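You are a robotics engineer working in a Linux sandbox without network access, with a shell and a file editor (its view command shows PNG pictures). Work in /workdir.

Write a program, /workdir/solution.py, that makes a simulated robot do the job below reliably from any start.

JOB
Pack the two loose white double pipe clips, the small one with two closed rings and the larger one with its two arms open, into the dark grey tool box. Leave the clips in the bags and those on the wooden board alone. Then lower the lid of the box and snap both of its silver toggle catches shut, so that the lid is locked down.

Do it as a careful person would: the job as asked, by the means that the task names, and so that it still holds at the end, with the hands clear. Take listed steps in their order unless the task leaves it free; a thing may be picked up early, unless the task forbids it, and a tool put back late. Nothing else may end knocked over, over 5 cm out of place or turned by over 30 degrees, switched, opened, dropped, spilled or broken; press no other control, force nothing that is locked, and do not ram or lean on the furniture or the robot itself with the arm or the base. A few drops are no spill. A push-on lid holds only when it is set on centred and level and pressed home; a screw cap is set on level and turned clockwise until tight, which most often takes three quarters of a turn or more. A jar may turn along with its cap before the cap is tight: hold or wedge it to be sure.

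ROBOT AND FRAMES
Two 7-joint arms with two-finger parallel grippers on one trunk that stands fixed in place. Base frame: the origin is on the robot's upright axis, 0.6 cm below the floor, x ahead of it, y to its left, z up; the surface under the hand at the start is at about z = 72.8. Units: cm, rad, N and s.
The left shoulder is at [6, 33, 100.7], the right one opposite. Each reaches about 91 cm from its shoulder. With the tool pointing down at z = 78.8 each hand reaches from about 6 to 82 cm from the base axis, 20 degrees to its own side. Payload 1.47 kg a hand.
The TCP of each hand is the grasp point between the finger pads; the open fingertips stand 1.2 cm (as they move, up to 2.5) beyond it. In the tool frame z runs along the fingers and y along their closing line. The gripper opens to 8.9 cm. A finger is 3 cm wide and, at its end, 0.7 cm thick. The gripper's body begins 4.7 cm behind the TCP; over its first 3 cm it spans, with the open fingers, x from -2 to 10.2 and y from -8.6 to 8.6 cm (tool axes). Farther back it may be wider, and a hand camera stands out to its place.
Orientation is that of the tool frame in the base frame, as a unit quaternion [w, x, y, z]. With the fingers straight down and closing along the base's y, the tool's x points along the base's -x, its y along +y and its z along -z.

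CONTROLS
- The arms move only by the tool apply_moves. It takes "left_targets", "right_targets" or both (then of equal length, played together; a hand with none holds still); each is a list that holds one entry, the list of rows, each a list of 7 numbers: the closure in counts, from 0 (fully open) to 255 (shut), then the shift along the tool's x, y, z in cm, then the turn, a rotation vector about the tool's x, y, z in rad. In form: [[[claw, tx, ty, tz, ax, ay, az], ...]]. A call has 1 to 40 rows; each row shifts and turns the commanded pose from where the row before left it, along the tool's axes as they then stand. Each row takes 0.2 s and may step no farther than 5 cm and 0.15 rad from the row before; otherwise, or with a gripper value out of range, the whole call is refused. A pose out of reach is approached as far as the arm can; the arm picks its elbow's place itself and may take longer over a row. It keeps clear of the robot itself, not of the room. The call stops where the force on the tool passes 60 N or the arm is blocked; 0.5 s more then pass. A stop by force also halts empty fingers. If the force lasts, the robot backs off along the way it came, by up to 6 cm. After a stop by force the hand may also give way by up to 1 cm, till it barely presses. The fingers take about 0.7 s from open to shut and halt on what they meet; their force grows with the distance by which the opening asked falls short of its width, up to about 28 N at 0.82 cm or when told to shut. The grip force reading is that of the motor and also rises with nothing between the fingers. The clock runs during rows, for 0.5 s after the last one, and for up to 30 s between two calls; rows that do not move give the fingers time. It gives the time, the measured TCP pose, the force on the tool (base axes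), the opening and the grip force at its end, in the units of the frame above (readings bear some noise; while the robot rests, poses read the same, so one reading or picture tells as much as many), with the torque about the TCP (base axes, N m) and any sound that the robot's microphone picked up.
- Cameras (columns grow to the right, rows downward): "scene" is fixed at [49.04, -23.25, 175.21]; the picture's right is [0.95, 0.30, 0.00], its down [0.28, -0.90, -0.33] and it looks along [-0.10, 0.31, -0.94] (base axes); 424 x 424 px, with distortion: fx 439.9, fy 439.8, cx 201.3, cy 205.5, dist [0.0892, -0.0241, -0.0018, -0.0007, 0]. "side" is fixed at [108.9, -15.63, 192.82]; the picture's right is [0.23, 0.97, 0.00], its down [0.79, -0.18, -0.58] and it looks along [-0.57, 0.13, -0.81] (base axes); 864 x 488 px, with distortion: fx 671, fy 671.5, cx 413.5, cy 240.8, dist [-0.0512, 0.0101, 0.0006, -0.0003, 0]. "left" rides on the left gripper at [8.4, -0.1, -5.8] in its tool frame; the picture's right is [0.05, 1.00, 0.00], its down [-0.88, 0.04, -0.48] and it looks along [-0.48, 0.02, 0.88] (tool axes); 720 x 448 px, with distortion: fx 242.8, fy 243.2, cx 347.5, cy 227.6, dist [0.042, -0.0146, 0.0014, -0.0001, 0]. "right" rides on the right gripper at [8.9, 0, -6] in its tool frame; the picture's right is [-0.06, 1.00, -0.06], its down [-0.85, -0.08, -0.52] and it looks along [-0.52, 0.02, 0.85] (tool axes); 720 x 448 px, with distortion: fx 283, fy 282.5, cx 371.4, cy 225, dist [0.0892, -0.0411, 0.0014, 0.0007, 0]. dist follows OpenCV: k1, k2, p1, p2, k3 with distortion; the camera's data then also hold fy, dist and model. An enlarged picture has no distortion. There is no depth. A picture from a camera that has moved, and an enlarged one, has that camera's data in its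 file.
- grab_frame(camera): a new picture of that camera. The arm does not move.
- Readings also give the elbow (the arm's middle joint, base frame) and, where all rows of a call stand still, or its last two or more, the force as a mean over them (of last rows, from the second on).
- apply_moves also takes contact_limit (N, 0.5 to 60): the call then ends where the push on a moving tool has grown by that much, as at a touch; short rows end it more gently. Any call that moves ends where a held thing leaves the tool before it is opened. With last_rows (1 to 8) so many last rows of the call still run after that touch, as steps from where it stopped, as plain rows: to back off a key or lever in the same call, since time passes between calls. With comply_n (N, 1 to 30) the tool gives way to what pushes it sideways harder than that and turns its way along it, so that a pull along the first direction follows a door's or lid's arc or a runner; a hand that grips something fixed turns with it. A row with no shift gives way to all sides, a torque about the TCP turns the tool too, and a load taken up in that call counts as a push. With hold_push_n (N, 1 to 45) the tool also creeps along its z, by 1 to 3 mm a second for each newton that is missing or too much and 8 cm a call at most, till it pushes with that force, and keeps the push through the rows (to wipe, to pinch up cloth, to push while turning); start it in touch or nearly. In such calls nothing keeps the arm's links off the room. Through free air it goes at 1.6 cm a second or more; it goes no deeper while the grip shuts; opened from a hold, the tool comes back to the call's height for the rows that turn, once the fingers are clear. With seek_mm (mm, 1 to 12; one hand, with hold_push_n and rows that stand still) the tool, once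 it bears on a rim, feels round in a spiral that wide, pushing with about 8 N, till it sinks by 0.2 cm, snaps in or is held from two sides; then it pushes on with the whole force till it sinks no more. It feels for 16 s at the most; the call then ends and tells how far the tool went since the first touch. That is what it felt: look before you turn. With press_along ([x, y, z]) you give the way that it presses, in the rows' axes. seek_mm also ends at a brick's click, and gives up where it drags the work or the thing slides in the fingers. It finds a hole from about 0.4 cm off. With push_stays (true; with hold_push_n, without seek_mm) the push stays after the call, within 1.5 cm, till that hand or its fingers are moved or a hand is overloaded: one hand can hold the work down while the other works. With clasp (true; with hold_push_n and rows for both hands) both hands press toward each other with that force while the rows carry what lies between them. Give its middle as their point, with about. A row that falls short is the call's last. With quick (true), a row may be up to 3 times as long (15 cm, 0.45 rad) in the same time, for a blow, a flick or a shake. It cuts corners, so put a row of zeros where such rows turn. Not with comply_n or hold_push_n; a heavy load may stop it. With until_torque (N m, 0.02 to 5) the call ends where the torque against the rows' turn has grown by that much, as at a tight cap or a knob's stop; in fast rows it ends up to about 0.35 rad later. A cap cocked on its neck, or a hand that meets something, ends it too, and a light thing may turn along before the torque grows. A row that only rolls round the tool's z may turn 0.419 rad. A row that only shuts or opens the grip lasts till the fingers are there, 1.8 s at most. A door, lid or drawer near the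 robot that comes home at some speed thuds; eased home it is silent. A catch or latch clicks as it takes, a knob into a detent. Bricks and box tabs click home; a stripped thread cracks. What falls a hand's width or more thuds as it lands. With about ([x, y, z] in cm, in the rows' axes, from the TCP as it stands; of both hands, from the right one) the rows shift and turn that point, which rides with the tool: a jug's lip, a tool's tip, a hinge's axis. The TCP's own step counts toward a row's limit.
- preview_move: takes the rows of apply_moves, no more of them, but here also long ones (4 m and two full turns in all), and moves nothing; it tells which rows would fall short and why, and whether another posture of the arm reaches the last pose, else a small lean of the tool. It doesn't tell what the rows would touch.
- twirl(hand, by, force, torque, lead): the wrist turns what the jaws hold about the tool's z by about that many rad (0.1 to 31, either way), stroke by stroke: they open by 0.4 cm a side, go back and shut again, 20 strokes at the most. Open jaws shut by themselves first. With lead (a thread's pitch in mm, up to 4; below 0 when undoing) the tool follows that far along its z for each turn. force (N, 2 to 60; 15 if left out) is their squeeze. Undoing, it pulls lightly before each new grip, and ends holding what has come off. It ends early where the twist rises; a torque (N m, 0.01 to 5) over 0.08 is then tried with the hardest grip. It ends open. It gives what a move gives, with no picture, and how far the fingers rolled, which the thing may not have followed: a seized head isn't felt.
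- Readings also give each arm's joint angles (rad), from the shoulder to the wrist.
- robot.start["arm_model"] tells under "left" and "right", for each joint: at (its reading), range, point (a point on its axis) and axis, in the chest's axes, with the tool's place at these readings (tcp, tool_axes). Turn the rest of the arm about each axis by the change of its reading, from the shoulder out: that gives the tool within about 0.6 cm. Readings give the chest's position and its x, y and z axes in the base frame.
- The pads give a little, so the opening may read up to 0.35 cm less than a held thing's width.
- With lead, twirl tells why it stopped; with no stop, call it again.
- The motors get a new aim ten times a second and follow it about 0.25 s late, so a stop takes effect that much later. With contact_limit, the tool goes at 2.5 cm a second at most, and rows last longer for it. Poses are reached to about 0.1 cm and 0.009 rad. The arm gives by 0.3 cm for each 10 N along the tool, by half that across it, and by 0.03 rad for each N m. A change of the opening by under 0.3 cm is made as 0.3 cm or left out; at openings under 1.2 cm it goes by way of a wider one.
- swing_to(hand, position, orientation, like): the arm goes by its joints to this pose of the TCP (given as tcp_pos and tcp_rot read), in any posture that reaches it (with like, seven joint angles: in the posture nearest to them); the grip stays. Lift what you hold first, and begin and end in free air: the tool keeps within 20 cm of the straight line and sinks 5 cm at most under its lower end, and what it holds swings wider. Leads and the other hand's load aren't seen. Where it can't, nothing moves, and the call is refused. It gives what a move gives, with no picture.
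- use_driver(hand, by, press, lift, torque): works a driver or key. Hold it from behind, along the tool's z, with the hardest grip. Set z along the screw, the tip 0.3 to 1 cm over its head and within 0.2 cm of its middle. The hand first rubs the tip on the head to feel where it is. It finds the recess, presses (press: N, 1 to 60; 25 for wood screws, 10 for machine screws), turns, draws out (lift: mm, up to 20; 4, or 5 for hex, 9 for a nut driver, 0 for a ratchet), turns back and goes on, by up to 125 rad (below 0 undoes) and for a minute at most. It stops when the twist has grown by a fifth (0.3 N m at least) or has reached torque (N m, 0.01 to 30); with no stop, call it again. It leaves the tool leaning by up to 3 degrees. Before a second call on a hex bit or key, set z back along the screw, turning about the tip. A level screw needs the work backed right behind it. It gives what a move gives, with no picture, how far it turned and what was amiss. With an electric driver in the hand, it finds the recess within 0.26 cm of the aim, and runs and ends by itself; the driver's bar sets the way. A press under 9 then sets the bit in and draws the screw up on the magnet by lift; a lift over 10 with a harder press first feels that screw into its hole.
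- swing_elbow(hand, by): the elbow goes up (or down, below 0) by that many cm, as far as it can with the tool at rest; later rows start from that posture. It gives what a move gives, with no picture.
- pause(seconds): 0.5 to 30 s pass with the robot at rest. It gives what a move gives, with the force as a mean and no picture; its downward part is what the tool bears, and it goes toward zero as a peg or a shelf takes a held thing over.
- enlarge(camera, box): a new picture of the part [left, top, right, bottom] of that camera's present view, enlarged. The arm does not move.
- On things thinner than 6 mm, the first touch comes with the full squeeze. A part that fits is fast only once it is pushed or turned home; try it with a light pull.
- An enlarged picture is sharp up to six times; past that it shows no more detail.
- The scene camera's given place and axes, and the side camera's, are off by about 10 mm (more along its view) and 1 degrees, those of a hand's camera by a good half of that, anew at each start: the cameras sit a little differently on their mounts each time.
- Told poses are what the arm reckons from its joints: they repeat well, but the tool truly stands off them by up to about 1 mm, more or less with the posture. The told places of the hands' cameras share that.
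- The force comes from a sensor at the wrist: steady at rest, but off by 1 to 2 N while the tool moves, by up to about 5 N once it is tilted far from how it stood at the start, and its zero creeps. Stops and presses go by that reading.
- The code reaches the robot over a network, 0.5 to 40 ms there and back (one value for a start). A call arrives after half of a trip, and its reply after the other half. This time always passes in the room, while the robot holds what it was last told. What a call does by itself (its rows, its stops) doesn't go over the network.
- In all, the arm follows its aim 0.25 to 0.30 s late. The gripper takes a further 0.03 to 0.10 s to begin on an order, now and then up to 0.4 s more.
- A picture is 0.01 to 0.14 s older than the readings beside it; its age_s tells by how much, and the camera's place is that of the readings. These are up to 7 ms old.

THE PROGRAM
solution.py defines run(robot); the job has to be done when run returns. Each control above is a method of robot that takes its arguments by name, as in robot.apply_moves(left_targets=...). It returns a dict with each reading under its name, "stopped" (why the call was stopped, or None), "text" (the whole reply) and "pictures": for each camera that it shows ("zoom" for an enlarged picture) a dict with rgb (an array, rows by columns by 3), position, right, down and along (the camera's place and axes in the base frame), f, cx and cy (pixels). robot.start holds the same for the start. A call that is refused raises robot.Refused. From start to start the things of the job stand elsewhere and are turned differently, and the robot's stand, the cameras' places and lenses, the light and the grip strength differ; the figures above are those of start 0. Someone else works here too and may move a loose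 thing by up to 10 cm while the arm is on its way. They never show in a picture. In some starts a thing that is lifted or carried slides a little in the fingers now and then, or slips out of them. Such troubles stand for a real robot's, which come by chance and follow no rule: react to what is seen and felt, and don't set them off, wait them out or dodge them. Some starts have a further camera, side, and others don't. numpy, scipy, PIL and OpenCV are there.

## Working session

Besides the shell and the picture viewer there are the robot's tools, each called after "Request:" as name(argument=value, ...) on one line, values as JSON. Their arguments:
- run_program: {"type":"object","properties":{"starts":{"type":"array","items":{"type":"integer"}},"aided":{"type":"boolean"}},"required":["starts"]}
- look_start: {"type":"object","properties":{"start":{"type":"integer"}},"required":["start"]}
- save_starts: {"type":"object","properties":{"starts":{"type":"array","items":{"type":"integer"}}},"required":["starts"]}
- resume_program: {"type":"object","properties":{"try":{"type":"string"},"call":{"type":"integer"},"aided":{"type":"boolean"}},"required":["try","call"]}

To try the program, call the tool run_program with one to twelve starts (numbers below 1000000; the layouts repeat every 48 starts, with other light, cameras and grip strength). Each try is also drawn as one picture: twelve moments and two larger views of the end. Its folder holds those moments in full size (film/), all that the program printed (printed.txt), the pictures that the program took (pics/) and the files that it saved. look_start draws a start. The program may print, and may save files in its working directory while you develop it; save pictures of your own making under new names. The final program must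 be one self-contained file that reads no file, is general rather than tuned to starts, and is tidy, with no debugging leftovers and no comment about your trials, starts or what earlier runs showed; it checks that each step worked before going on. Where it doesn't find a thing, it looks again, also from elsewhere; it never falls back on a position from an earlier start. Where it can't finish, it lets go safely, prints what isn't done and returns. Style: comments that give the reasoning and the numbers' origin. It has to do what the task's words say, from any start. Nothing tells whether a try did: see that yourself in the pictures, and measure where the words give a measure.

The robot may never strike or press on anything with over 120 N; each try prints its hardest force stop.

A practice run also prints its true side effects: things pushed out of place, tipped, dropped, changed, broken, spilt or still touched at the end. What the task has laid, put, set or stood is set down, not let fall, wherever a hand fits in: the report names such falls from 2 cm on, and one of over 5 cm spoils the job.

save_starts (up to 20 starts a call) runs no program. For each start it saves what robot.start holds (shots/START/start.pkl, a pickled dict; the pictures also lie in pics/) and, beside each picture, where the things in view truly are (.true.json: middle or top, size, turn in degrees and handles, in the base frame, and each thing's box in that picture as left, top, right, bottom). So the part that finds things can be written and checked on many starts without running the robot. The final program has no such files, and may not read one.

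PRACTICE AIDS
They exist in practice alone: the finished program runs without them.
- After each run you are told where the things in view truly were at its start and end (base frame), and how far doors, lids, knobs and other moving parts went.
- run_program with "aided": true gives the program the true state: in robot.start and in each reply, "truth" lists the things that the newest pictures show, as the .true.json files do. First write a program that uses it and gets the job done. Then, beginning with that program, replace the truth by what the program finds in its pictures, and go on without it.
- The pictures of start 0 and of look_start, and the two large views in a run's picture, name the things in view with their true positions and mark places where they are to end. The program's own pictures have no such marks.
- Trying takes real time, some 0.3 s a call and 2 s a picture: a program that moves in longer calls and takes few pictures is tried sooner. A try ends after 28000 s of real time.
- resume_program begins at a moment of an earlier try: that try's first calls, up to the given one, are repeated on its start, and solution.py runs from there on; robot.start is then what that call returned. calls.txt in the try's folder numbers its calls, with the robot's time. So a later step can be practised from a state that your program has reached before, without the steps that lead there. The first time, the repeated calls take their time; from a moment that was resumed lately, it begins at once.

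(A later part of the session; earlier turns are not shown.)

Request:
run_program(starts=[417632,422433,427235,432037,436838,441640,446441,451243,456044,460845,465646,470447])

```text
start 417632: the program ran to its end; ended at 254 s after 153 calls; force stops 0; side effects: none; picture: runs/047_start417632/film.png
truly, at the start (base frame, cm): small double pipe clip middle [47.0, -26.9, 73.6], turned -142.0 degrees; tool box top [61.6, 10.1, 73.3], turned -84.0 degrees; large double pipe clip middle [58.1, -20.9, 73.6], turned -30.0 degrees; tool box lid middle [77.6, 11.9, 94.2], turned to 105.0 degrees (shut 0.0, open 105.0); left tool box catch middle [48.2, 18.7, 83.1], turned to 80.0 degrees (shut 0.0, open 80.0); right tool box catch middle [50.4, -1.2, 83.1], turned to 80.0 degrees (shut 0.0, open 80.0)
truly, at the end (base frame, cm): small double pipe clip middle [62.0, 3.6, 74.0], turned -54.0 degrees; tool box top [61.6, 10.1, 73.3], turned -84.0 degrees; large double pipe clip middle [62.8, 14.3, 74.1], turned 126.0 degrees; tool box lid middle [61.2, 10.0, 90.1], turned to -0.0 degrees (shut 0.0, open 105.0); left tool box catch middle [50.6, 19.1, 85.9], turned to 0.0 degrees (shut 0.0, open 80.0); right tool box catch middle [52.6, -0.9, 85.9], turned to 0.0 degrees (shut 0.0, open 80.0)
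truly, parts that move: tool box lid turns from 0 (shut) to 105 (open) degrees: 105 at the start, -0 to 105 on the way, -0 at the end; left tool box catch turns from 0 (shut) to 80 (open) degrees: 80 at the start, 0 to 80 on the way, 0 at the end; right tool box catch turns from 0 (shut) to 80 (open) degrees: 80 at the start, 0 to 80 on the way, 0 at the end; small clip jaw turns from -5 (shut) to 20 (open) degrees: -5 at the start, -5 to -5 on the way, -5 at the end; small loose clip right lid turns from 0 (shut) to 150 (open) degrees: -0 at the start, -0 to -0 on the way, -0 at the end; small loose clip left lid turns from 0 (shut) to 150 (open) degrees: -0 at the start, -0 to -0 on the way, -0 at the end; small clip jaw turns from -5 (shut) to 20 (open) degrees: -5 at the start, -5 to -5 on the way, -5 at the end; large clip jaw turns from -5 (shut) to 20 (open) degrees: -5 at the start, -5 to -5 on the way, -5 at the end
Both clips are in the box, the lid is down and both catches have clicked shut.

start 422433: the program ran to its end; ended at 245 s after 151 calls; force stops 0; side effects: none; picture: runs/047_start422433/film.png
truly, at the start (base frame, cm): small double pipe clip middle [56.2, -14.3, 72.6], turned -113.0 degrees; tool box top [55.6, 13.9, 72.3], turned -84.0 degrees; large double pipe clip middle [49.6, -18.9, 72.6], turned 115.0 degrees; tool box lid middle [72.6, 15.7, 94.0], turned to 105.0 degrees (shut 0.0, open 105.0); left tool box catch middle [41.3, 23.3, 82.0], turned to 80.0 degrees (shut 0.0, open 80.0); right tool box catch middle [43.7, 1.7, 82.0], turned to 80.0 degrees (shut 0.0, open 80.0)
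truly, at the end (base frame, cm): small double pipe clip middle [56.4, 6.8, 73.0], turned -54.0 degrees; tool box top [55.9, 13.8, 72.3], turned -85.0 degrees; large double pipe clip middle [55.8, 16.4, 73.0], turned 95.0 degrees; tool box lid middle [55.4, 13.8, 89.0], turned to -0.0 degrees (shut 0.0, open 105.0); left tool box catch middle [44.1, 23.7, 84.8], turned to 0.0 degrees (shut 0.0, open 80.0); right tool box catch middle [46.0, 2.0, 84.8], turned to 0.0 degrees (shut 0.0, open 80.0)
truly, parts that move: tool box lid turns from 0 (shut) to 105 (open) degrees: 105 at the start, -0 to 105 on the way, -0 at the end; left tool box catch turns from 0 (shut) to 80 (open) degrees: 80 at the start, 0 to 80 on the way, 0 at the end; right tool box catch turns from 0 (shut) to 80 (open) degrees: 80 at the start, 0 to 80 on the way, 0 at the end; large clip jaw turns from -5 (shut) to 20 (open) degrees: -5 at the start, -5 to -5 on the way, -5 at the end; large clip jaw turns from -5 (shut) to 20 (open) degrees: -5 at the start, -5 to -5 on the way, -5 at the end; small clip jaw turns from -5 (shut) to 20 (open) degrees: -5 at the start, -5 to -5 on the way, -5 at the end; large loose clip right lid turns from 0 (shut) to 150 (open) degrees: 70 at the start, 70 to 70 on the way, 70 at the end; small loose clip right lid turns from 0 (shut) to 150 (open) degrees: -0 at the start, -0 to -0 on the way, -0 at the end
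Both clips are in the box, the lid is down and both catches have clicked shut.

start 427235: the program ran to its end; ended at 249 s after 156 calls; force stops 0; side effects: none; picture: runs/047_start427235/film.png
truly, at the start (base frame, cm): small double pipe clip middle [62.2, -33.2, 79.7], turned 60.0 degrees; tool box top [65.5, 12.2, 79.4], turned -90.0 degrees; large double pipe clip middle [53.3, -24.3, 79.8], turned 84.0 degrees; tool box lid middle [84.5, 12.3, 102.2], turned to 105.0 degrees (shut 0.0, open 105.0); left tool box catch middle [50.8, 24.6, 88.6], turned to 80.0 degrees (shut 0.0, open 80.0); right tool box catch middle [51.0, -0.5, 88.6], turned to 80.0 degrees (shut 0.0, open 80.0)
truly, at the end (base frame, cm): small double pipe clip middle [66.0, 1.0, 80.1], turned 60.0 degrees; tool box top [65.3, 12.1, 79.4], turned -89.0 degrees; large double pipe clip middle [62.7, 12.1, 80.2], turned 31.0 degrees; tool box lid middle [64.8, 12.1, 95.4], turned to -0.0 degrees (shut 0.0, open 105.0); left tool box catch middle [52.6, 24.5, 91.4], turned to 0.0 degrees (shut 0.0, open 80.0); right tool box catch middle [52.9, -0.6, 91.4], turned to 0.0 degrees (shut 0.0, open 80.0)
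truly, parts that move: tool box lid turns from 0 (shut) to 105 (open) degrees: 105 at the start, -0 to 105 on the way, -0 at the end; left tool box catch turns from 0 (shut) to 80 (open) degrees: 80 at the start, 0 to 80 on the way, 0 at the end; right tool box catch turns from 0 (shut) to 80 (open) degrees: 80 at the start, -0 to 80 on the way, 0 at the end; small loose clip left lid turns from 0 (shut) to 150 (open) degrees: -0 at the start, -0 to -0 on the way, -0 at the end; small loose clip right lid turns from 0 (shut) to 150 (open) degrees: -0 at the start, -0 to -0 on the way, -0 at the end; small clip jaw turns from -5 (shut) to 20 (open) degrees: -5 at the start, -5 to -5 on the way, -5 at the end; large loose clip left lid turns from 0 (shut) to 150 (open) degrees: 97 at the start, 97 to 97 on the way, 97 at the end; large clip jaw turns from -5 (shut) to 20 (open) degrees: -5 at the start, -5 to -5 on the way, -5 at the end
Both clips are in the box, the lid is down and both catches have clicked shut.

start 432037: the program ran to its end; ended at 241 s after 146 calls; force stops 0; side effects: none; picture: runs/047_start432037/film.png
truly, at the start (base frame, cm): small double pipe clip middle [44.7, -28.2, 79.6], turned 125.0 degrees; tool box top [54.9, 10.3, 79.3], turned -88.0 degrees; large double pipe clip middle [45.5, -19.8, 79.7], turned 89.0 degrees; tool box lid middle [73.7, 11.1, 102.5], turned to 105.0 degrees (shut 0.0, open 105.0); left tool box catch middle [39.9, 21.8, 89.2], turned to 80.0 degrees (shut 0.0, open 80.0); right tool box catch middle [40.9, -2.4, 89.2], turned to 80.0 degrees (shut 0.0, open 80.0)
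truly, at the end (base frame, cm): small double pipe clip middle [55.7, -0.4, 80.0], turned 94.0 degrees; tool box top [54.8, 10.2, 79.3], turned -87.0 degrees; large double pipe clip middle [52.2, 10.3, 80.1], turned 153.0 degrees; tool box lid middle [54.3, 10.2, 96.4], turned to -0.0 degrees (shut 0.0, open 105.0); left tool box catch middle [42.0, 21.7, 92.2], turned to 0.0 degrees (shut 0.0, open 80.0); right tool box catch middle [43.3, -2.5, 92.2], turned to 0.0 degrees (shut 0.0, open 80.0)
truly, parts that move: tool box lid turns from 0 (shut) to 105 (open) degrees: 105 at the start, -0 to 105 on the way, -0 at the end; left tool box catch turns from 0 (shut) to 80 (open) degrees: 80 at the start, 0 to 80 on the way, 0 at the end; right tool box catch turns from 0 (shut) to 80 (open) degrees: 80 at the start, 0 to 80 on the way, 0 at the end; small loose clip right lid turns from 0 (shut) to 150 (open) degrees: -0 at the start, -0 to -0 on the way, -0 at the end; small clip jaw turns from -5 (shut) to 20 (open) degrees: -5 at the start, -5 to -5 on the way, -5 at the end; small loose clip left lid turns from 0 (shut) to 150 (open) degrees: -0 at the start, -0 to -0 on the way, -0 at the end; small clip jaw turns from -5 (shut) to 20 (open) degrees: -5 at the start, -5 to -5 on the way, -5 at the end; large loose clip left lid turns from 0 (shut) to 150 (open) degrees: 97 at the start, 97 to 97 on the way, 97 at the end
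Both clips are in the box, the lid is down and both catches have clicked shut.

start 436838: the program ran to its end; ended at 269 s after 159 calls; force stops 0; side effects: none; picture: runs/047_start436838/film.png
truly, at the start (base frame, cm): small double pipe clip middle [60.3, -12.3, 82.2], turned 127.0 degrees; tool box top [59.8, 21.9, 81.8], turned -85.0 degrees; large double pipe clip middle [51.5, -17.1, 82.2], turned 168.0 degrees; tool box lid middle [78.9, 23.7, 105.7], turned to 105.0 degrees (shut 0.0, open 105.0); left tool box catch middle [44.0, 32.8, 92.2], turned to 80.0 degrees (shut 0.0, open 80.0); right tool box catch middle [46.2, 8.3, 92.2], turned to 80.0 degrees (shut 0.0, open 80.0)
truly, at the end (base frame, cm): small double pipe clip middle [60.8, 11.6, 82.6], turned 95.0 degrees; tool box top [59.5, 22.1, 81.8], turned -85.0 degrees; large double pipe clip middle [59.8, 18.6, 82.7], turned 64.0 degrees; tool box lid middle [59.0, 22.0, 99.7], turned to -0.0 degrees (shut 0.0, open 105.0); left tool box catch middle [46.2, 33.3, 95.2], turned to 0.0 degrees (shut 0.0, open 80.0); right tool box catch middle [48.4, 8.8, 95.2], turned to 0.0 degrees (shut 0.0, open 80.0)
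truly, parts that move: tool box lid turns from 0 (shut) to 105 (open) degrees: 105 at the start, -0 to 105 on the way, -0 at the end; left tool box catch turns from 0 (shut) to 80 (open) degrees: 80 at the start, -0 to 80 on the way, 0 at the end; right tool box catch turns from 0 (shut) to 80 (open) degrees: 80 at the start, -0 to 80 on the way, 0 at the end; small loose clip right lid turns from 0 (shut) to 150 (open) degrees: -0 at the start, -0 to -0 on the way, -0 at the end; small clip jaw turns from -5 (shut) to 20 (open) degrees: -5 at the start, -5 to -5 on the way, -5 at the end; small loose clip left lid turns from 0 (shut) to 150 (open) degrees: -0 at the start, -0 to -0 on the way, -0 at the end; large clip jaw turns from -5 (shut) to 20 (open) degrees: -5 at the start, -5 to -5 on the way, -5 at the end; large loose clip left lid turns from 0 (shut) to 150 (open) degrees: 97 at the start, 95.2 to 97 on the way, 95.2 at the end
Both clips are in the box, the lid is down and both catches have clicked shut.

start 441640: the program ran to its end; ended at 243 s after 154 calls; force stops 0; side effects: none; picture: runs/047_start441640/film.png
truly, at the start (base frame, cm): small double pipe clip middle [49.0, -24.7, 71.9], turned -177.0 degrees; tool box top [53.0, 8.2, 71.6], turned -102.0 degrees; large double pipe clip middle [54.4, -33.4, 72.0], turned -58.0 degrees; tool box lid middle [68.7, 4.8, 91.7], turned to 105.0 degrees (shut 0.0, open 105.0); left tool box catch middle [43.1, 20.9, 80.4], turned to 80.0 degrees (shut 0.0, open 80.0); right tool box catch middle [38.7, 0.8, 80.4], turned to 80.0 degrees (shut 0.0, open 80.0)
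truly, at the end (base frame, cm): small double pipe clip middle [51.0, 0.0, 72.3], turned -133.0 degrees; tool box top [53.0, 8.2, 71.6], turned -102.0 degrees; large double pipe clip middle [53.6, 10.3, 72.3], turned 47.0 degrees; tool box lid middle [52.6, 8.3, 86.8], turned to -0.0 degrees (shut 0.0, open 105.0); left tool box catch middle [45.1, 20.5, 83.0], turned to 0.0 degrees (shut 0.0, open 80.0); right tool box catch middle [40.7, 0.4, 83.0], turned to 0.0 degrees (shut 0.0, open 80.0)
truly, parts that move: tool box lid turns from 0 (shut) to 105 (open) degrees: 105 at the start, -0 to 105 on the way, -0 at the end; left tool box catch turns from 0 (shut) to 80 (open) degrees: 80 at the start, -0 to 80 on the way, 0 at the end; right tool box catch turns from 0 (shut) to 80 (open) degrees: 80 at the start, -0 to 80 on the way, 0 at the end; small loose clip right lid turns from 0 (shut) to 150 (open) degrees: -0 at the start, -0 to -0 on the way, -0 at the end; small loose clip left lid turns from 0 (shut) to 150 (open) degrees: -0 at the start, -0 to -0 on the way, -0 at the end; large loose clip left lid turns from 0 (shut) to 150 (open) degrees: 97 at the start, 97 to 97 on the way, 97 at the end; large clip jaw turns from -5 (shut) to 20 (open) degrees: -5 at the start, -5 to -5 on the way, -5 at the end; large clip jaw turns from -5 (shut) to 20 (open) degrees: -5 at the start, -5 to -5 on the way, -5 at the end
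Both clips are in the box, the lid is down and both catches have clicked shut.

start 446441: the program ran to its end; ended at 249 s after 146 calls; force stops 0; side effects: none; picture: runs/047_start446441/film.png
truly, at the start (base frame, cm): small double pipe clip middle [54.7, -22.1, 72.8], turned 170.0 degrees; tool box top [57.0, 11.9, 72.5], turned -86.0 degrees; large double pipe clip middle [50.1, -13.2, 72.9], turned -16.0 degrees; tool box lid middle [73.4, 13.0, 92.6], turned to 105.0 degrees (shut 0.0, open 105.0); left tool box catch middle [43.7, 21.7, 80.9], turned to 80.0 degrees (shut 0.0, open 80.0); right tool box catch middle [45.1, 0.5, 80.9], turned to 80.0 degrees (shut 0.0, open 80.0)
truly, at the end (base frame, cm): small double pipe clip middle [58.1, 3.0, 73.2], turned 95.0 degrees; tool box top [57.1, 11.8, 72.5], turned -86.0 degrees; large double pipe clip middle [53.3, 14.0, 73.2], turned 63.0 degrees; tool box lid middle [56.7, 11.8, 87.1], turned to -0.0 degrees (shut 0.0, open 105.0); left tool box catch middle [45.8, 21.8, 83.5], turned to 0.0 degrees (shut 0.0, open 80.0); right tool box catch middle [47.1, 0.5, 83.5], turned to 0.0 degrees (shut 0.0, open 80.0)
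truly, parts that move: tool box lid turns from 0 (shut) to 105 (open) degrees: 105 at the start, -0 to 105 on the way, -0 at the end; left tool box catch turns from 0 (shut) to 80 (open) degrees: 80 at the start, 0 to 80 on the way, 0 at the end; right tool box catch turns from 0 (shut) to 80 (open) degrees: 80 at the start, -0 to 80 on the way, 0 at the end; large loose clip left lid turns from 0 (shut) to 150 (open) degrees: 97 at the start, 97 to 97 on the way, 97 at the end; large clip jaw turns from -5 (shut) to 20 (open) degrees: -5 at the start, -5 to -5 on the way, -5 at the end; large loose clip right lid turns from 0 (shut) to 150 (open) degrees: 70 at the start, 70 to 70 on the way, 70 at the end; small clip jaw turns from -5 (shut) to 20 (open) degrees: -5 at the start, -5 to -5 on the way, -5 at the end; small loose clip right lid turns from 0 (shut) to 150 (open) degrees: -0 at the start, -0 to -0 on the way, -0 at the end
Both clips are in the box, the lid is down and both catches have clicked shut.

start 451243: the program ran to its end; ended at 242 s after 141 calls; force stops 0; side effects: none; picture: runs/047_start451243/film.png
truly, at the start (base frame, cm): small double pipe clip middle [43.8, -14.1, 71.7], turned -64.0 degrees; tool box top [51.3, 16.4, 71.4], turned -72.0 degrees; large double pipe clip middle [53.5, -25.6, 71.7], turned 179.0 degrees; tool box lid middle [66.4, 21.2, 91.2], turned to 105.0 degrees (shut 0.0, open 105.0); left tool box catch middle [36.6, 22.4, 80.1], turned to 80.0 degrees (shut 0.0, open 80.0); right tool box catch middle [42.8, 3.1, 80.1], turned to 80.0 degrees (shut 0.0, open 80.0); tool box middle [51.3, 16.4, 76.7], turned -72.0 degrees
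truly, at the end (base frame, cm): small double pipe clip middle [53.0, 10.4, 72.1], turned -42.0 degrees; tool box top [51.4, 16.5, 71.4], turned -73.0 degrees; large double pipe clip middle [50.1, 20.6, 72.1], turned -103.0 degrees; tool box lid middle [51.0, 16.4, 86.4], turned to -0.0 degrees (shut 0.0, open 105.0); left tool box catch middle [38.7, 23.2, 82.7], turned to 0.0 degrees (shut 0.0, open 80.0); right tool box catch middle [44.7, 3.8, 82.7], turned to 0.0 degrees (shut 0.0, open 80.0)
truly, parts that move: tool box lid turns from 0 (shut) to 105 (open) degrees: 105 at the start, -0 to 105 on the way, -0 at the end; left tool box catch turns from 0 (shut) to 80 (open) degrees: 80 at the start, 0 to 80 on the way, 0 at the end; right tool box catch turns from 0 (shut) to 80 (open) degrees: 80 at the start, 0 to 80 on the way, 0 at the end; small clip jaw turns from -5 (shut) to 20 (open) degrees: -5 at the start, -5 to -5 on the way, -5 at the end; small loose clip left lid turns from 0 (shut) to 150 (open) degrees: -0 at the start, -0 to -0 on the way, -0 at the end; small loose clip right lid turns from 0 (shut) to 150 (open) degrees: -0 at the start, -0 to -0 on the way, -0 at the end; small clip jaw turns from -5 (shut) to 20 (open) degrees: -5 at the start, -5 to -5 on the way, -5 at the end; large loose clip right lid turns from 0 (shut) to 150 (open) degrees: 70 at the start, 70 to 70 on the way, 70 at the end
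Both clips are in the box, the lid is down and both catches have clicked shut.

start 456044: the program ran to its end; ended at 231 s after 142 calls; force stops 0; side effects: none; picture: runs/047_start456044/film.png
truly, at the start (base frame, cm): small double pipe clip middle [38.4, -36.5, 74.1], turned 89.0 degrees; tool box top [53.6, 0.3, 73.9], turned -87.0 degrees; large double pipe clip middle [39.4, -24.5, 74.2], turned -36.0 degrees; tool box lid middle [70.6, 1.0, 95.5], turned to 105.0 degrees (shut 0.0, open 105.0); left tool box catch middle [40.1, 10.4, 83.6], turned to 80.0 degrees (shut 0.0, open 80.0); right tool box catch middle [41.1, -11.0, 83.6], turned to 80.0 degrees (shut 0.0, open 80.0); tool box middle [53.6, 0.3, 79.8], turned -87.0 degrees
truly, at the end (base frame, cm): small double pipe clip middle [54.6, -8.9, 74.5], turned 63.0 degrees; tool box top [53.8, 0.1, 73.9], turned -87.0 degrees; large double pipe clip middle [53.6, 2.5, 74.6], turned -87.0 degrees; tool box lid middle [53.3, 0.1, 90.6], turned to -0.0 degrees (shut 0.0, open 105.0); left tool box catch middle [42.6, 10.3, 86.5], turned to 0.0 degrees (shut 0.0, open 80.0); right tool box catch middle [43.6, -11.1, 86.5], turned to 0.0 degrees (shut 0.0, open 80.0)
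truly, parts that move: tool box lid turns from 0 (shut) to 105 (open) degrees: 105 at the start, -0 to 105 on the way, -0 at the end; left tool box catch turns from 0 (shut) to 80 (open) degrees: 80 at the start, 0 to 80 on the way, 0 at the end; right tool box catch turns from 0 (shut) to 80 (open) degrees: 80 at the start, 0 to 80 on the way, 0 at the end; large loose clip left lid turns from 0 (shut) to 150 (open) degrees: 97 at the start, 97 to 97 on the way, 97 at the end; small clip jaw turns from -5 (shut) to 20 (open) degrees: -5 at the start, -5 to -5 on the way, -5 at the end; small loose clip right lid turns from 0 (shut) to 150 (open) degrees: -0 at the start, -0 to -0 on the way, -0 at the end; small loose clip left lid turns from 0 (shut) to 150 (open) degrees: -0 at the start, -0 to -0 on the way, -0 at the end; small clip jaw turns from -5 (shut) to 20 (open) degrees: -5 at the start, -5 to -5 on the way, -5 at the end
Both clips are in the box, the lid is down and both catches have clicked shut.

start 460845: the program ran to its end; ended at 245 s after 141 calls; force stops 0; side effects: none; picture: runs/047_start460845/film.png
truly, at the start (base frame, cm): small double pipe clip middle [47.1, -23.2, 72.9], turned 56.0 degrees; tool box top [59.0, 6.8, 72.6], turned -83.0 degrees; large double pipe clip middle [49.6, -32.7, 72.9], turned 167.0 degrees; tool box lid middle [75.9, 8.8, 93.3], turned to 105.0 degrees (shut 0.0, open 105.0); left tool box catch middle [44.7, 16.2, 81.2], turned to 80.0 degrees (shut 0.0, open 80.0); right tool box catch middle [47.3, -5.8, 81.2], turned to 80.0 degrees (shut 0.0, open 80.0)
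truly, at the end (base frame, cm): small double pipe clip middle [60.0, 0.4, 73.2], turned 126.0 degrees; tool box top [58.6, 7.3, 72.6], turned -84.0 degrees; large double pipe clip middle [58.3, 12.5, 73.3], turned 127.0 degrees; tool box lid middle [58.1, 7.2, 87.6], turned to -0.0 degrees (shut 0.0, open 105.0); left tool box catch middle [46.4, 17.1, 83.9], turned to 0.0 degrees (shut 0.0, open 80.0); right tool box catch middle [48.8, -4.9, 83.9], turned to 0.0 degrees (shut 0.0, open 80.0)
truly, parts that move: tool box lid turns from 0 (shut) to 105 (open) degrees: 105 at the start, -0 to 105 on the way, -0 at the end; left tool box catch turns from 0 (shut) to 80 (open) degrees: 80 at the start, 0 to 80 on the way, 0 at the end; right tool box catch turns from 0 (shut) to 80 (open) degrees: 80 at the start, 0 to 80 on the way, 0 at the end; small clip jaw turns from -5 (shut) to 20 (open) degrees: -5 at the start, -5 to -5 on the way, -5 at the end; small loose clip left lid turns from 0 (shut) to 150 (open) degrees: -0 at the start, -0 to -0 on the way, -0 at the end; small loose clip right lid turns from 0 (shut) to 150 (open) degrees: -0 at the start, -0 to -0 on the way, -0 at the end; large loose clip right lid turns from 0 (shut) to 150 (open) degrees: 70 at the start, 70 to 70 on the way, 70 at the end; large clip jaw turns from -5 (shut) to 20 (open) degrees: -5 at the start, -5 to -5 on the way, -5 at the end
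Both clips are in the box, the lid is down and both catches have clicked shut.

start 465646: the program ran to its end; ended at 235 s after 145 calls; force stops 0; side effects: none; picture: runs/047_start465646/film.png
truly, at the start (base frame, cm): small double pipe clip middle [43.0, -28.7, 75.3], turned -176.0 degrees; tool box top [60.4, 6.5, 74.9], turned -81.0 degrees; large double pipe clip middle [58.0, -33.0, 75.3], turned 69.0 degrees; tool box lid middle [77.1, 9.0, 96.4], turned to 105.0 degrees (shut 0.0, open 105.0); left tool box catch middle [45.9, 15.1, 84.6], turned to 80.0 degrees (shut 0.0, open 80.0); right tool box catch middle [49.1, -6.1, 84.6], turned to 80.0 degrees (shut 0.0, open 80.0)
truly, at the end (base frame, cm): small double pipe clip middle [61.5, -2.4, 75.7], turned -112.0 degrees; tool box top [60.4, 6.5, 74.9], turned -82.0 degrees; large double pipe clip middle [60.4, 8.9, 75.7], turned 68.0 degrees; tool box lid middle [60.0, 6.4, 91.5], turned to -0.0 degrees (shut 0.0, open 105.0); left tool box catch middle [48.2, 15.5, 87.4], turned to 0.0 degrees (shut 0.0, open 80.0); right tool box catch middle [51.3, -5.7, 87.4], turned to 0.0 degrees (shut 0.0, open 80.0)
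truly, parts that move: tool box lid turns from 0 (shut) to 105 (open) degrees: 105 at the start, -0 to 105 on the way, -0 at the end; left tool box catch turns from 0 (shut) to 80 (open) degrees: 80 at the start, 0 to 80 on the way, 0 at the end; right tool box catch turns from 0 (shut) to 80 (open) degrees: 80 at the start, 0 to 80 on the way, 0 at the end; small loose clip right lid turns from 0 (shut) to 150 (open) degrees: -0 at the start, -0 to -0 on the way, -0 at the end; small loose clip left lid turns from 0 (shut) to 150 (open) degrees: -0 at the start, -0 to -0 on the way, -0 at the end; large loose clip left lid turns from 0 (shut) to 150 (open) degrees: 97 at the start, 97 to 97 on the way, 97 at the end; large clip jaw turns from -5 (shut) to 20 (open) degrees: -5 at the start, -5 to -5 on the way, -5 at the end; large loose clip right lid turns from 0 (shut) to 150 (open) degrees: 70 at the start, 70 to 70 on the way, 70 at the end
Both clips are in the box, the lid is down and both catches have clicked shut.

start 470447: the program ran to its end; ended at 266 s after 168 calls; force stops 0; side effects: none; picture: runs/047_start470447/film.png
truly, at the start (base frame, cm): small double pipe clip middle [46.9, -33.4, 83.4], turned 121.0 degrees; tool box top [60.7, 14.4, 83.1], turned -90.0 degrees; large double pipe clip middle [51.8, -20.5, 83.5], turned -69.0 degrees; tool box lid middle [79.9, 14.3, 106.5], turned to 105.0 degrees (shut 0.0, open 105.0); left tool box catch middle [46.0, 27.1, 92.8], turned to 80.0 degrees (shut 0.0, open 80.0); right tool box catch middle [45.8, 1.9, 92.8], turned to 80.0 degrees (shut 0.0, open 80.0)
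truly, at the end (base frame, cm): small double pipe clip middle [62.2, 3.9, 83.8], turned 93.0 degrees; tool box top [61.2, 15.2, 83.1], turned -88.0 degrees; large double pipe clip middle [58.2, 15.1, 83.9], turned -28.0 degrees; tool box lid middle [60.7, 15.2, 99.9], turned to -0.0 degrees (shut 0.0, open 105.0); left tool box catch middle [48.2, 27.3, 95.7], turned to 0.0 degrees (shut 0.0, open 80.0); right tool box catch middle [49.1, 2.2, 95.7], turned to 0.0 degrees (shut 0.0, open 80.0)
truly, parts that move: tool box lid turns from 0 (shut) to 105 (open) degrees: 105 at the start, -0 to 105 on the way, -0 at the end; left tool box catch turns from 0 (shut) to 80 (open) degrees: 80 at the start, 0 to 80 on the way, 0 at the end; right tool box catch turns from 0 (shut) to 80 (open) degrees: 80 at the start, 0 to 80 on the way, 0 at the end; small loose clip right lid turns from 0 (shut) to 150 (open) degrees: -0 at the start, -0 to -0 on the way, -0 at the end; small clip jaw turns from -5 (shut) to 20 (open) degrees: -5 at the start, -5 to -5 on the way, -5 at the end; small loose clip left lid turns from 0 (shut) to 150 (open) degrees: -0 at the start, -0 to -0 on the way, -0 at the end; small clip jaw turns from -5 (shut) to 20 (open) degrees: -5 at the start, -5 to -5 on the way, -5 at the end; large clip jaw turns from -5 (shut) to 20 (open) degrees: -5 at the start, -5 to -5 on the way, -5 at the end
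Both clips are in the box, the lid is down and both catches have clicked shut.
```

```bash
cd /workdir && md5sum solution.py; ls runs/046_start408030; echo; cat runs/04[4-7]_*/printed.txt | sort | uniq -c; echo; grep -il "thud" runs/04[4-7]_*/calls.txt | wc -l; head -c 1500 runs/046_start408030/calls.txt; echo; cut -c1-150 runs/046_start408030/calls.txt | awk 'NR>0' | head -190
```

```text
81b5a7cf4e75c7a25a00146b689a3e5c  solution.py
calls.txt
film
film.png
pics
printed.txt
solution.py

     48 Both clips are in the box, the lid is down and both catches have clicked shut.
      1 Setback: the box may have been moved.

0
1 0.1 s enlarge
2 0.1 s enlarge
3 0.2 s preview_move
4 5.9 s apply_moves
5 5.9 s enlarge
6 6.0 s preview_move
7 10.8 s apply_moves
8 10.9 s enlarge
9 10.9 s preview_move
10 13.9 s apply_moves
11 13.9 s enlarge
12 14.0 s preview_move
13 16.0 s apply_moves
14 16.0 s enlarge
15 24.3 s preview_move
16 27.1 s apply_moves
17 27.1 s preview_move
18 30.3 s apply_moves
19 30.4 s enlarge
20 31.8 s preview_move
21 34.2 s apply_moves
22 35.5 s apply_moves
23 35.6 s enlarge
24 37.9 s apply_moves
25 38.9 s apply_moves
26 44.9 s apply_moves
27 45.7 s apply_moves
28 46.9 s apply_moves
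29 52.3 s apply_moves
30 52.9 s preview_move
31 55.7 s apply_moves
32 55.7 s enlarge
33 55.8 s enlarge
34 56.0 s preview_move
35 58.1 s apply_moves
36 58.2 s preview_move
37 60.4 s apply_moves
38 60.4 s enlarge
39 60.5 s enlarge
40 61.2 s preview_move
41 63.5 s apply_moves
42 63.6 s enlarge
43 63.6 s enlarge
44 65.3 s apply_moves
45 71.3 s apply_moves
46 72.1 s apply_moves
47 73.1 s apply_moves
48 75.4 s apply_moves
49 76.6 s apply_moves
50 76.6 s enlarge
51 79.5 s preview_move
52 81.7 s apply_moves
53 81.8 s preview_move
54 84.0 s apply_moves
55 84.0 s enlarge
56 86.1 s preview_move
57 88.8 s apply_moves
58 90.0 s apply_moves
59 90.0 s enlarge
60 91.7 s apply_moves
61 92.7 s apply_moves
62 97.7 s apply_moves
63 98.5 s apply_moves
64 99.7 s apply_moves
65 101.9 s apply_moves
66 102.5 s preview_move
67 105.4 s apply_moves
68 105.4 s enlarge
69 105.5 s enlarge
70 105.7 s preview_move
71 107.4 s apply_moves
72 107
1 0.1 s enlarge
2 0.1 s enlarge
3 0.2 s preview_move
4 5.9 s apply_moves
5 5.9 s enlarge
6 6.0 s preview_move
7 10.8 s apply_moves
8 10.9 s enlarge
9 10.9 s preview_move
10 13.9 s apply_moves
11 13.9 s enlarge
12 14.0 s preview_move
13 16.0 s apply_moves
14 16.0 s enlarge
15 24.3 s preview_move
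16 27.1 s apply_moves
17 27.1 s preview_move
18 30.3 s apply_moves
19 30.4 s enlarge
20 31.8 s preview_move
21 34.2 s apply_moves
22 35.5 s apply_moves
23 35.6 s enlarge
24 37.9 s apply_moves
25 38.9 s apply_moves
26 44.9 s apply_moves
27 45.7 s apply_moves
28 46.9 s apply_moves
29 52.3 s apply_moves
30 52.9 s preview_move
31 55.7 s apply_moves
32 55.7 s enlarge
33 55.8 s enlarge
34 56.0 s preview_move
35 58.1 s apply_moves
36 58.2 s preview_move
37 60.4 s apply_moves
38 60.4 s enlarge
39 60.5 s enlarge
40 61.2 s preview_move
41 63.5 s apply_moves
42 63.6 s enlarge
43 63.6 s enlarge
44 65.3 s apply_moves
45 71.3 s apply_moves
46 72.1 s apply_moves
47 73.1 s apply_moves
48 75.4 s apply_moves
49 76.6 s apply_moves
50 76.6 s enlarge
51 79.5 s preview_move
52 81.7 s apply_moves
53 81.8 s preview_move
54 84.0 s apply_moves
55 84.0 s enlarge
56 86.1 s preview_move
57 88.8 s apply_moves
58 90.0 s apply_moves
59 90.0 s enlarge
60 91.7 s apply_moves
61 92.7 s apply_moves
62 97.7 s apply_moves
63 98.5 s apply_moves
64 99.7 s apply_moves
65 101.9 s apply_moves
66 102.5 s preview_move
67 105.4 s apply_moves
68 105.4 s enlarge
69 105.5 s enlarge
70 105.7 s preview_move
71 107.4 s apply_moves
72 107.5 s preview_move
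73 110.0 s apply_moves
74 110.1 s enlarge
75 110.1 s enlarge
76 110.9 s preview_move
77 113.6 s apply_moves
78 113.6 s enlarge
79 113.7 s enlarge
80 115.4 s apply_moves
81 121.2 s apply_moves
82 122.0 s apply_moves
83 123.0 s apply_moves
84 125.2 s apply_moves
85 126.3 s apply_moves
86 126.4 s enlarge
87 127.3 s preview_move
88 128.1 s apply_moves
89 128.2 s preview_move
90 130.8 s apply_moves
91 130.8 s enlarge
92 130.9 s enlarge
93 131.5 s preview_move
94 133.7 s apply_moves
95 135.2 s swing_elbow
96 135.7 s preview_move
97 141.5 s apply_moves
98 141.5 s enlarge
99 141.6 s enlarge
100 143.1 s apply_moves
101 146.9 s apply_moves
102 148.1 s apply_moves
103 155.5 s apply_moves
104 155.6 s preview_move
105 158.1 s apply_moves
106 158.1 s enlarge
107 158.3 s preview_move
108 162.3 s apply_moves
109 163.1 s apply_moves
110 166.1 s apply_moves
111 167.2 s apply_moves
112 168.6 s apply_moves
113 169.6 s apply_moves
114 170.5 s apply_moves
115 170.6 s preview_move
116 174.2 s apply_moves
117 175.4 s swing_elbow
118 182.3 s apply_moves
119 183.6 s apply_moves
120 187.8 s apply_moves
121 189.4 s apply_moves
122 189.4 s preview_move
123 191.6 s apply_moves
124 191.7 s preview_move
125 193.9 s apply_moves
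126 193.9 s enlarge
127 194.0 s enlarge
128 194.1 s preview_move
129 195.7 s apply_moves
130 195.8 s preview_move
131 197.3 s apply_moves
132 197.4 s enlarge
133 197.4 s enlarge
134 213.2 s preview_move
135 214.8 s apply_moves
136 216.0 s apply_moves
137 217.3 s apply_moves
138 217.6 s preview_move
139 222.4 s apply_moves
140 222.4 s preview_move
141 226.5 s apply_moves
142 226.5 s preview_move
143 231.8 s apply_moves
144 233.4 s apply_moves
145 240.8 s apply_moves
146 242.6 s apply_moves
147 243.3 s apply_moves
148 244.3 s apply_moves
149 245.3 s apply_moves
150 245.4 s preview_move
151 248.4 s apply_moves
152 249.8 s apply_moves
153 249.8 s preview_move
154 252.8 s apply_moves
155 254.2 s apply_moves
156 254.2 s enlarge
157 254.3 s enlarge
158 271.1 s preview_move
159 272.4 s apply_moves
160 273.8 s apply_moves
161 275.2 s apply_moves
162 275.3 s preview_move
163 280.9 s apply_moves
164 281.0 s preview_move
165 283.6 s apply_moves
166 283.6 s preview_move
167 288.2 s apply_moves
168 289.8 s apply_moves
169 297.2 s apply_moves
170 299.0 s apply_moves
171 299.7 s apply_moves
172 300.9 s apply_moves
173 301.9 s apply_moves
174 302.0 s preview_move
175 304.6 s apply_moves
176 304.7 s preview_move
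177 312.1 s apply_moves
```

View /workdir/runs/046_start408030/film.png

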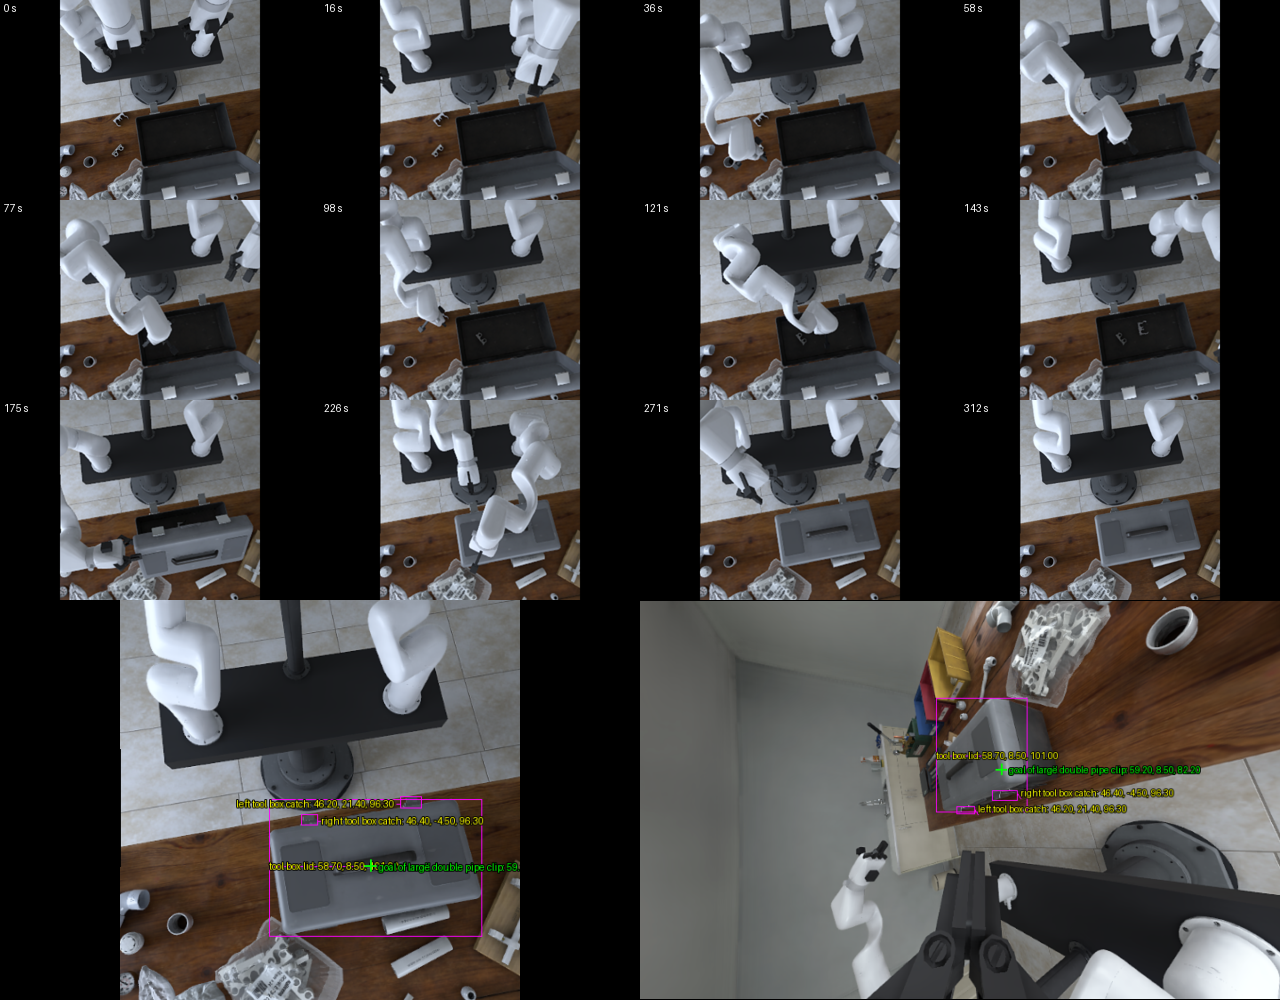

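View /workdir/runs/045_start307201/film.png

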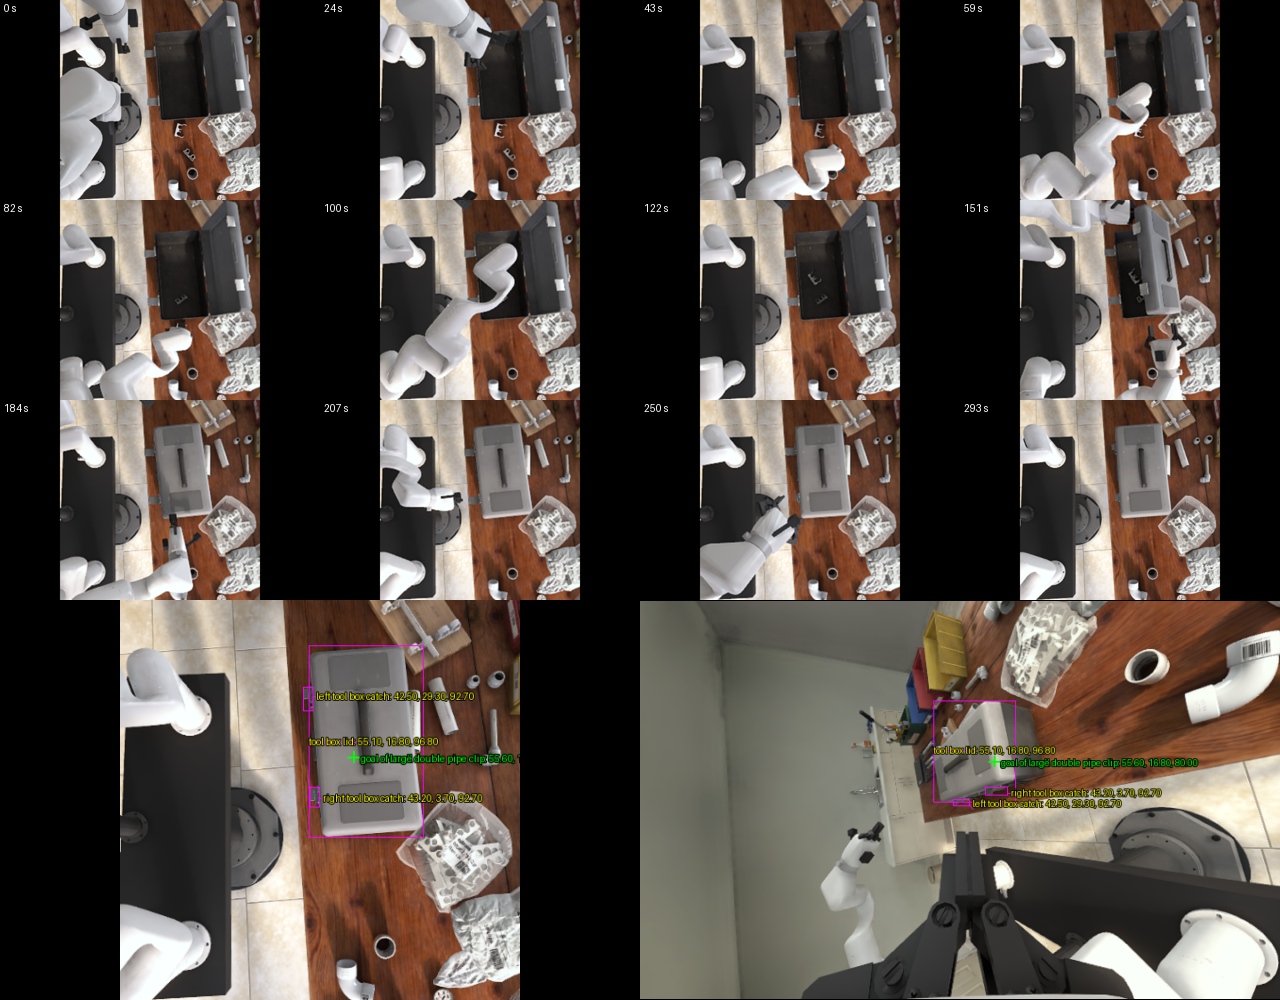

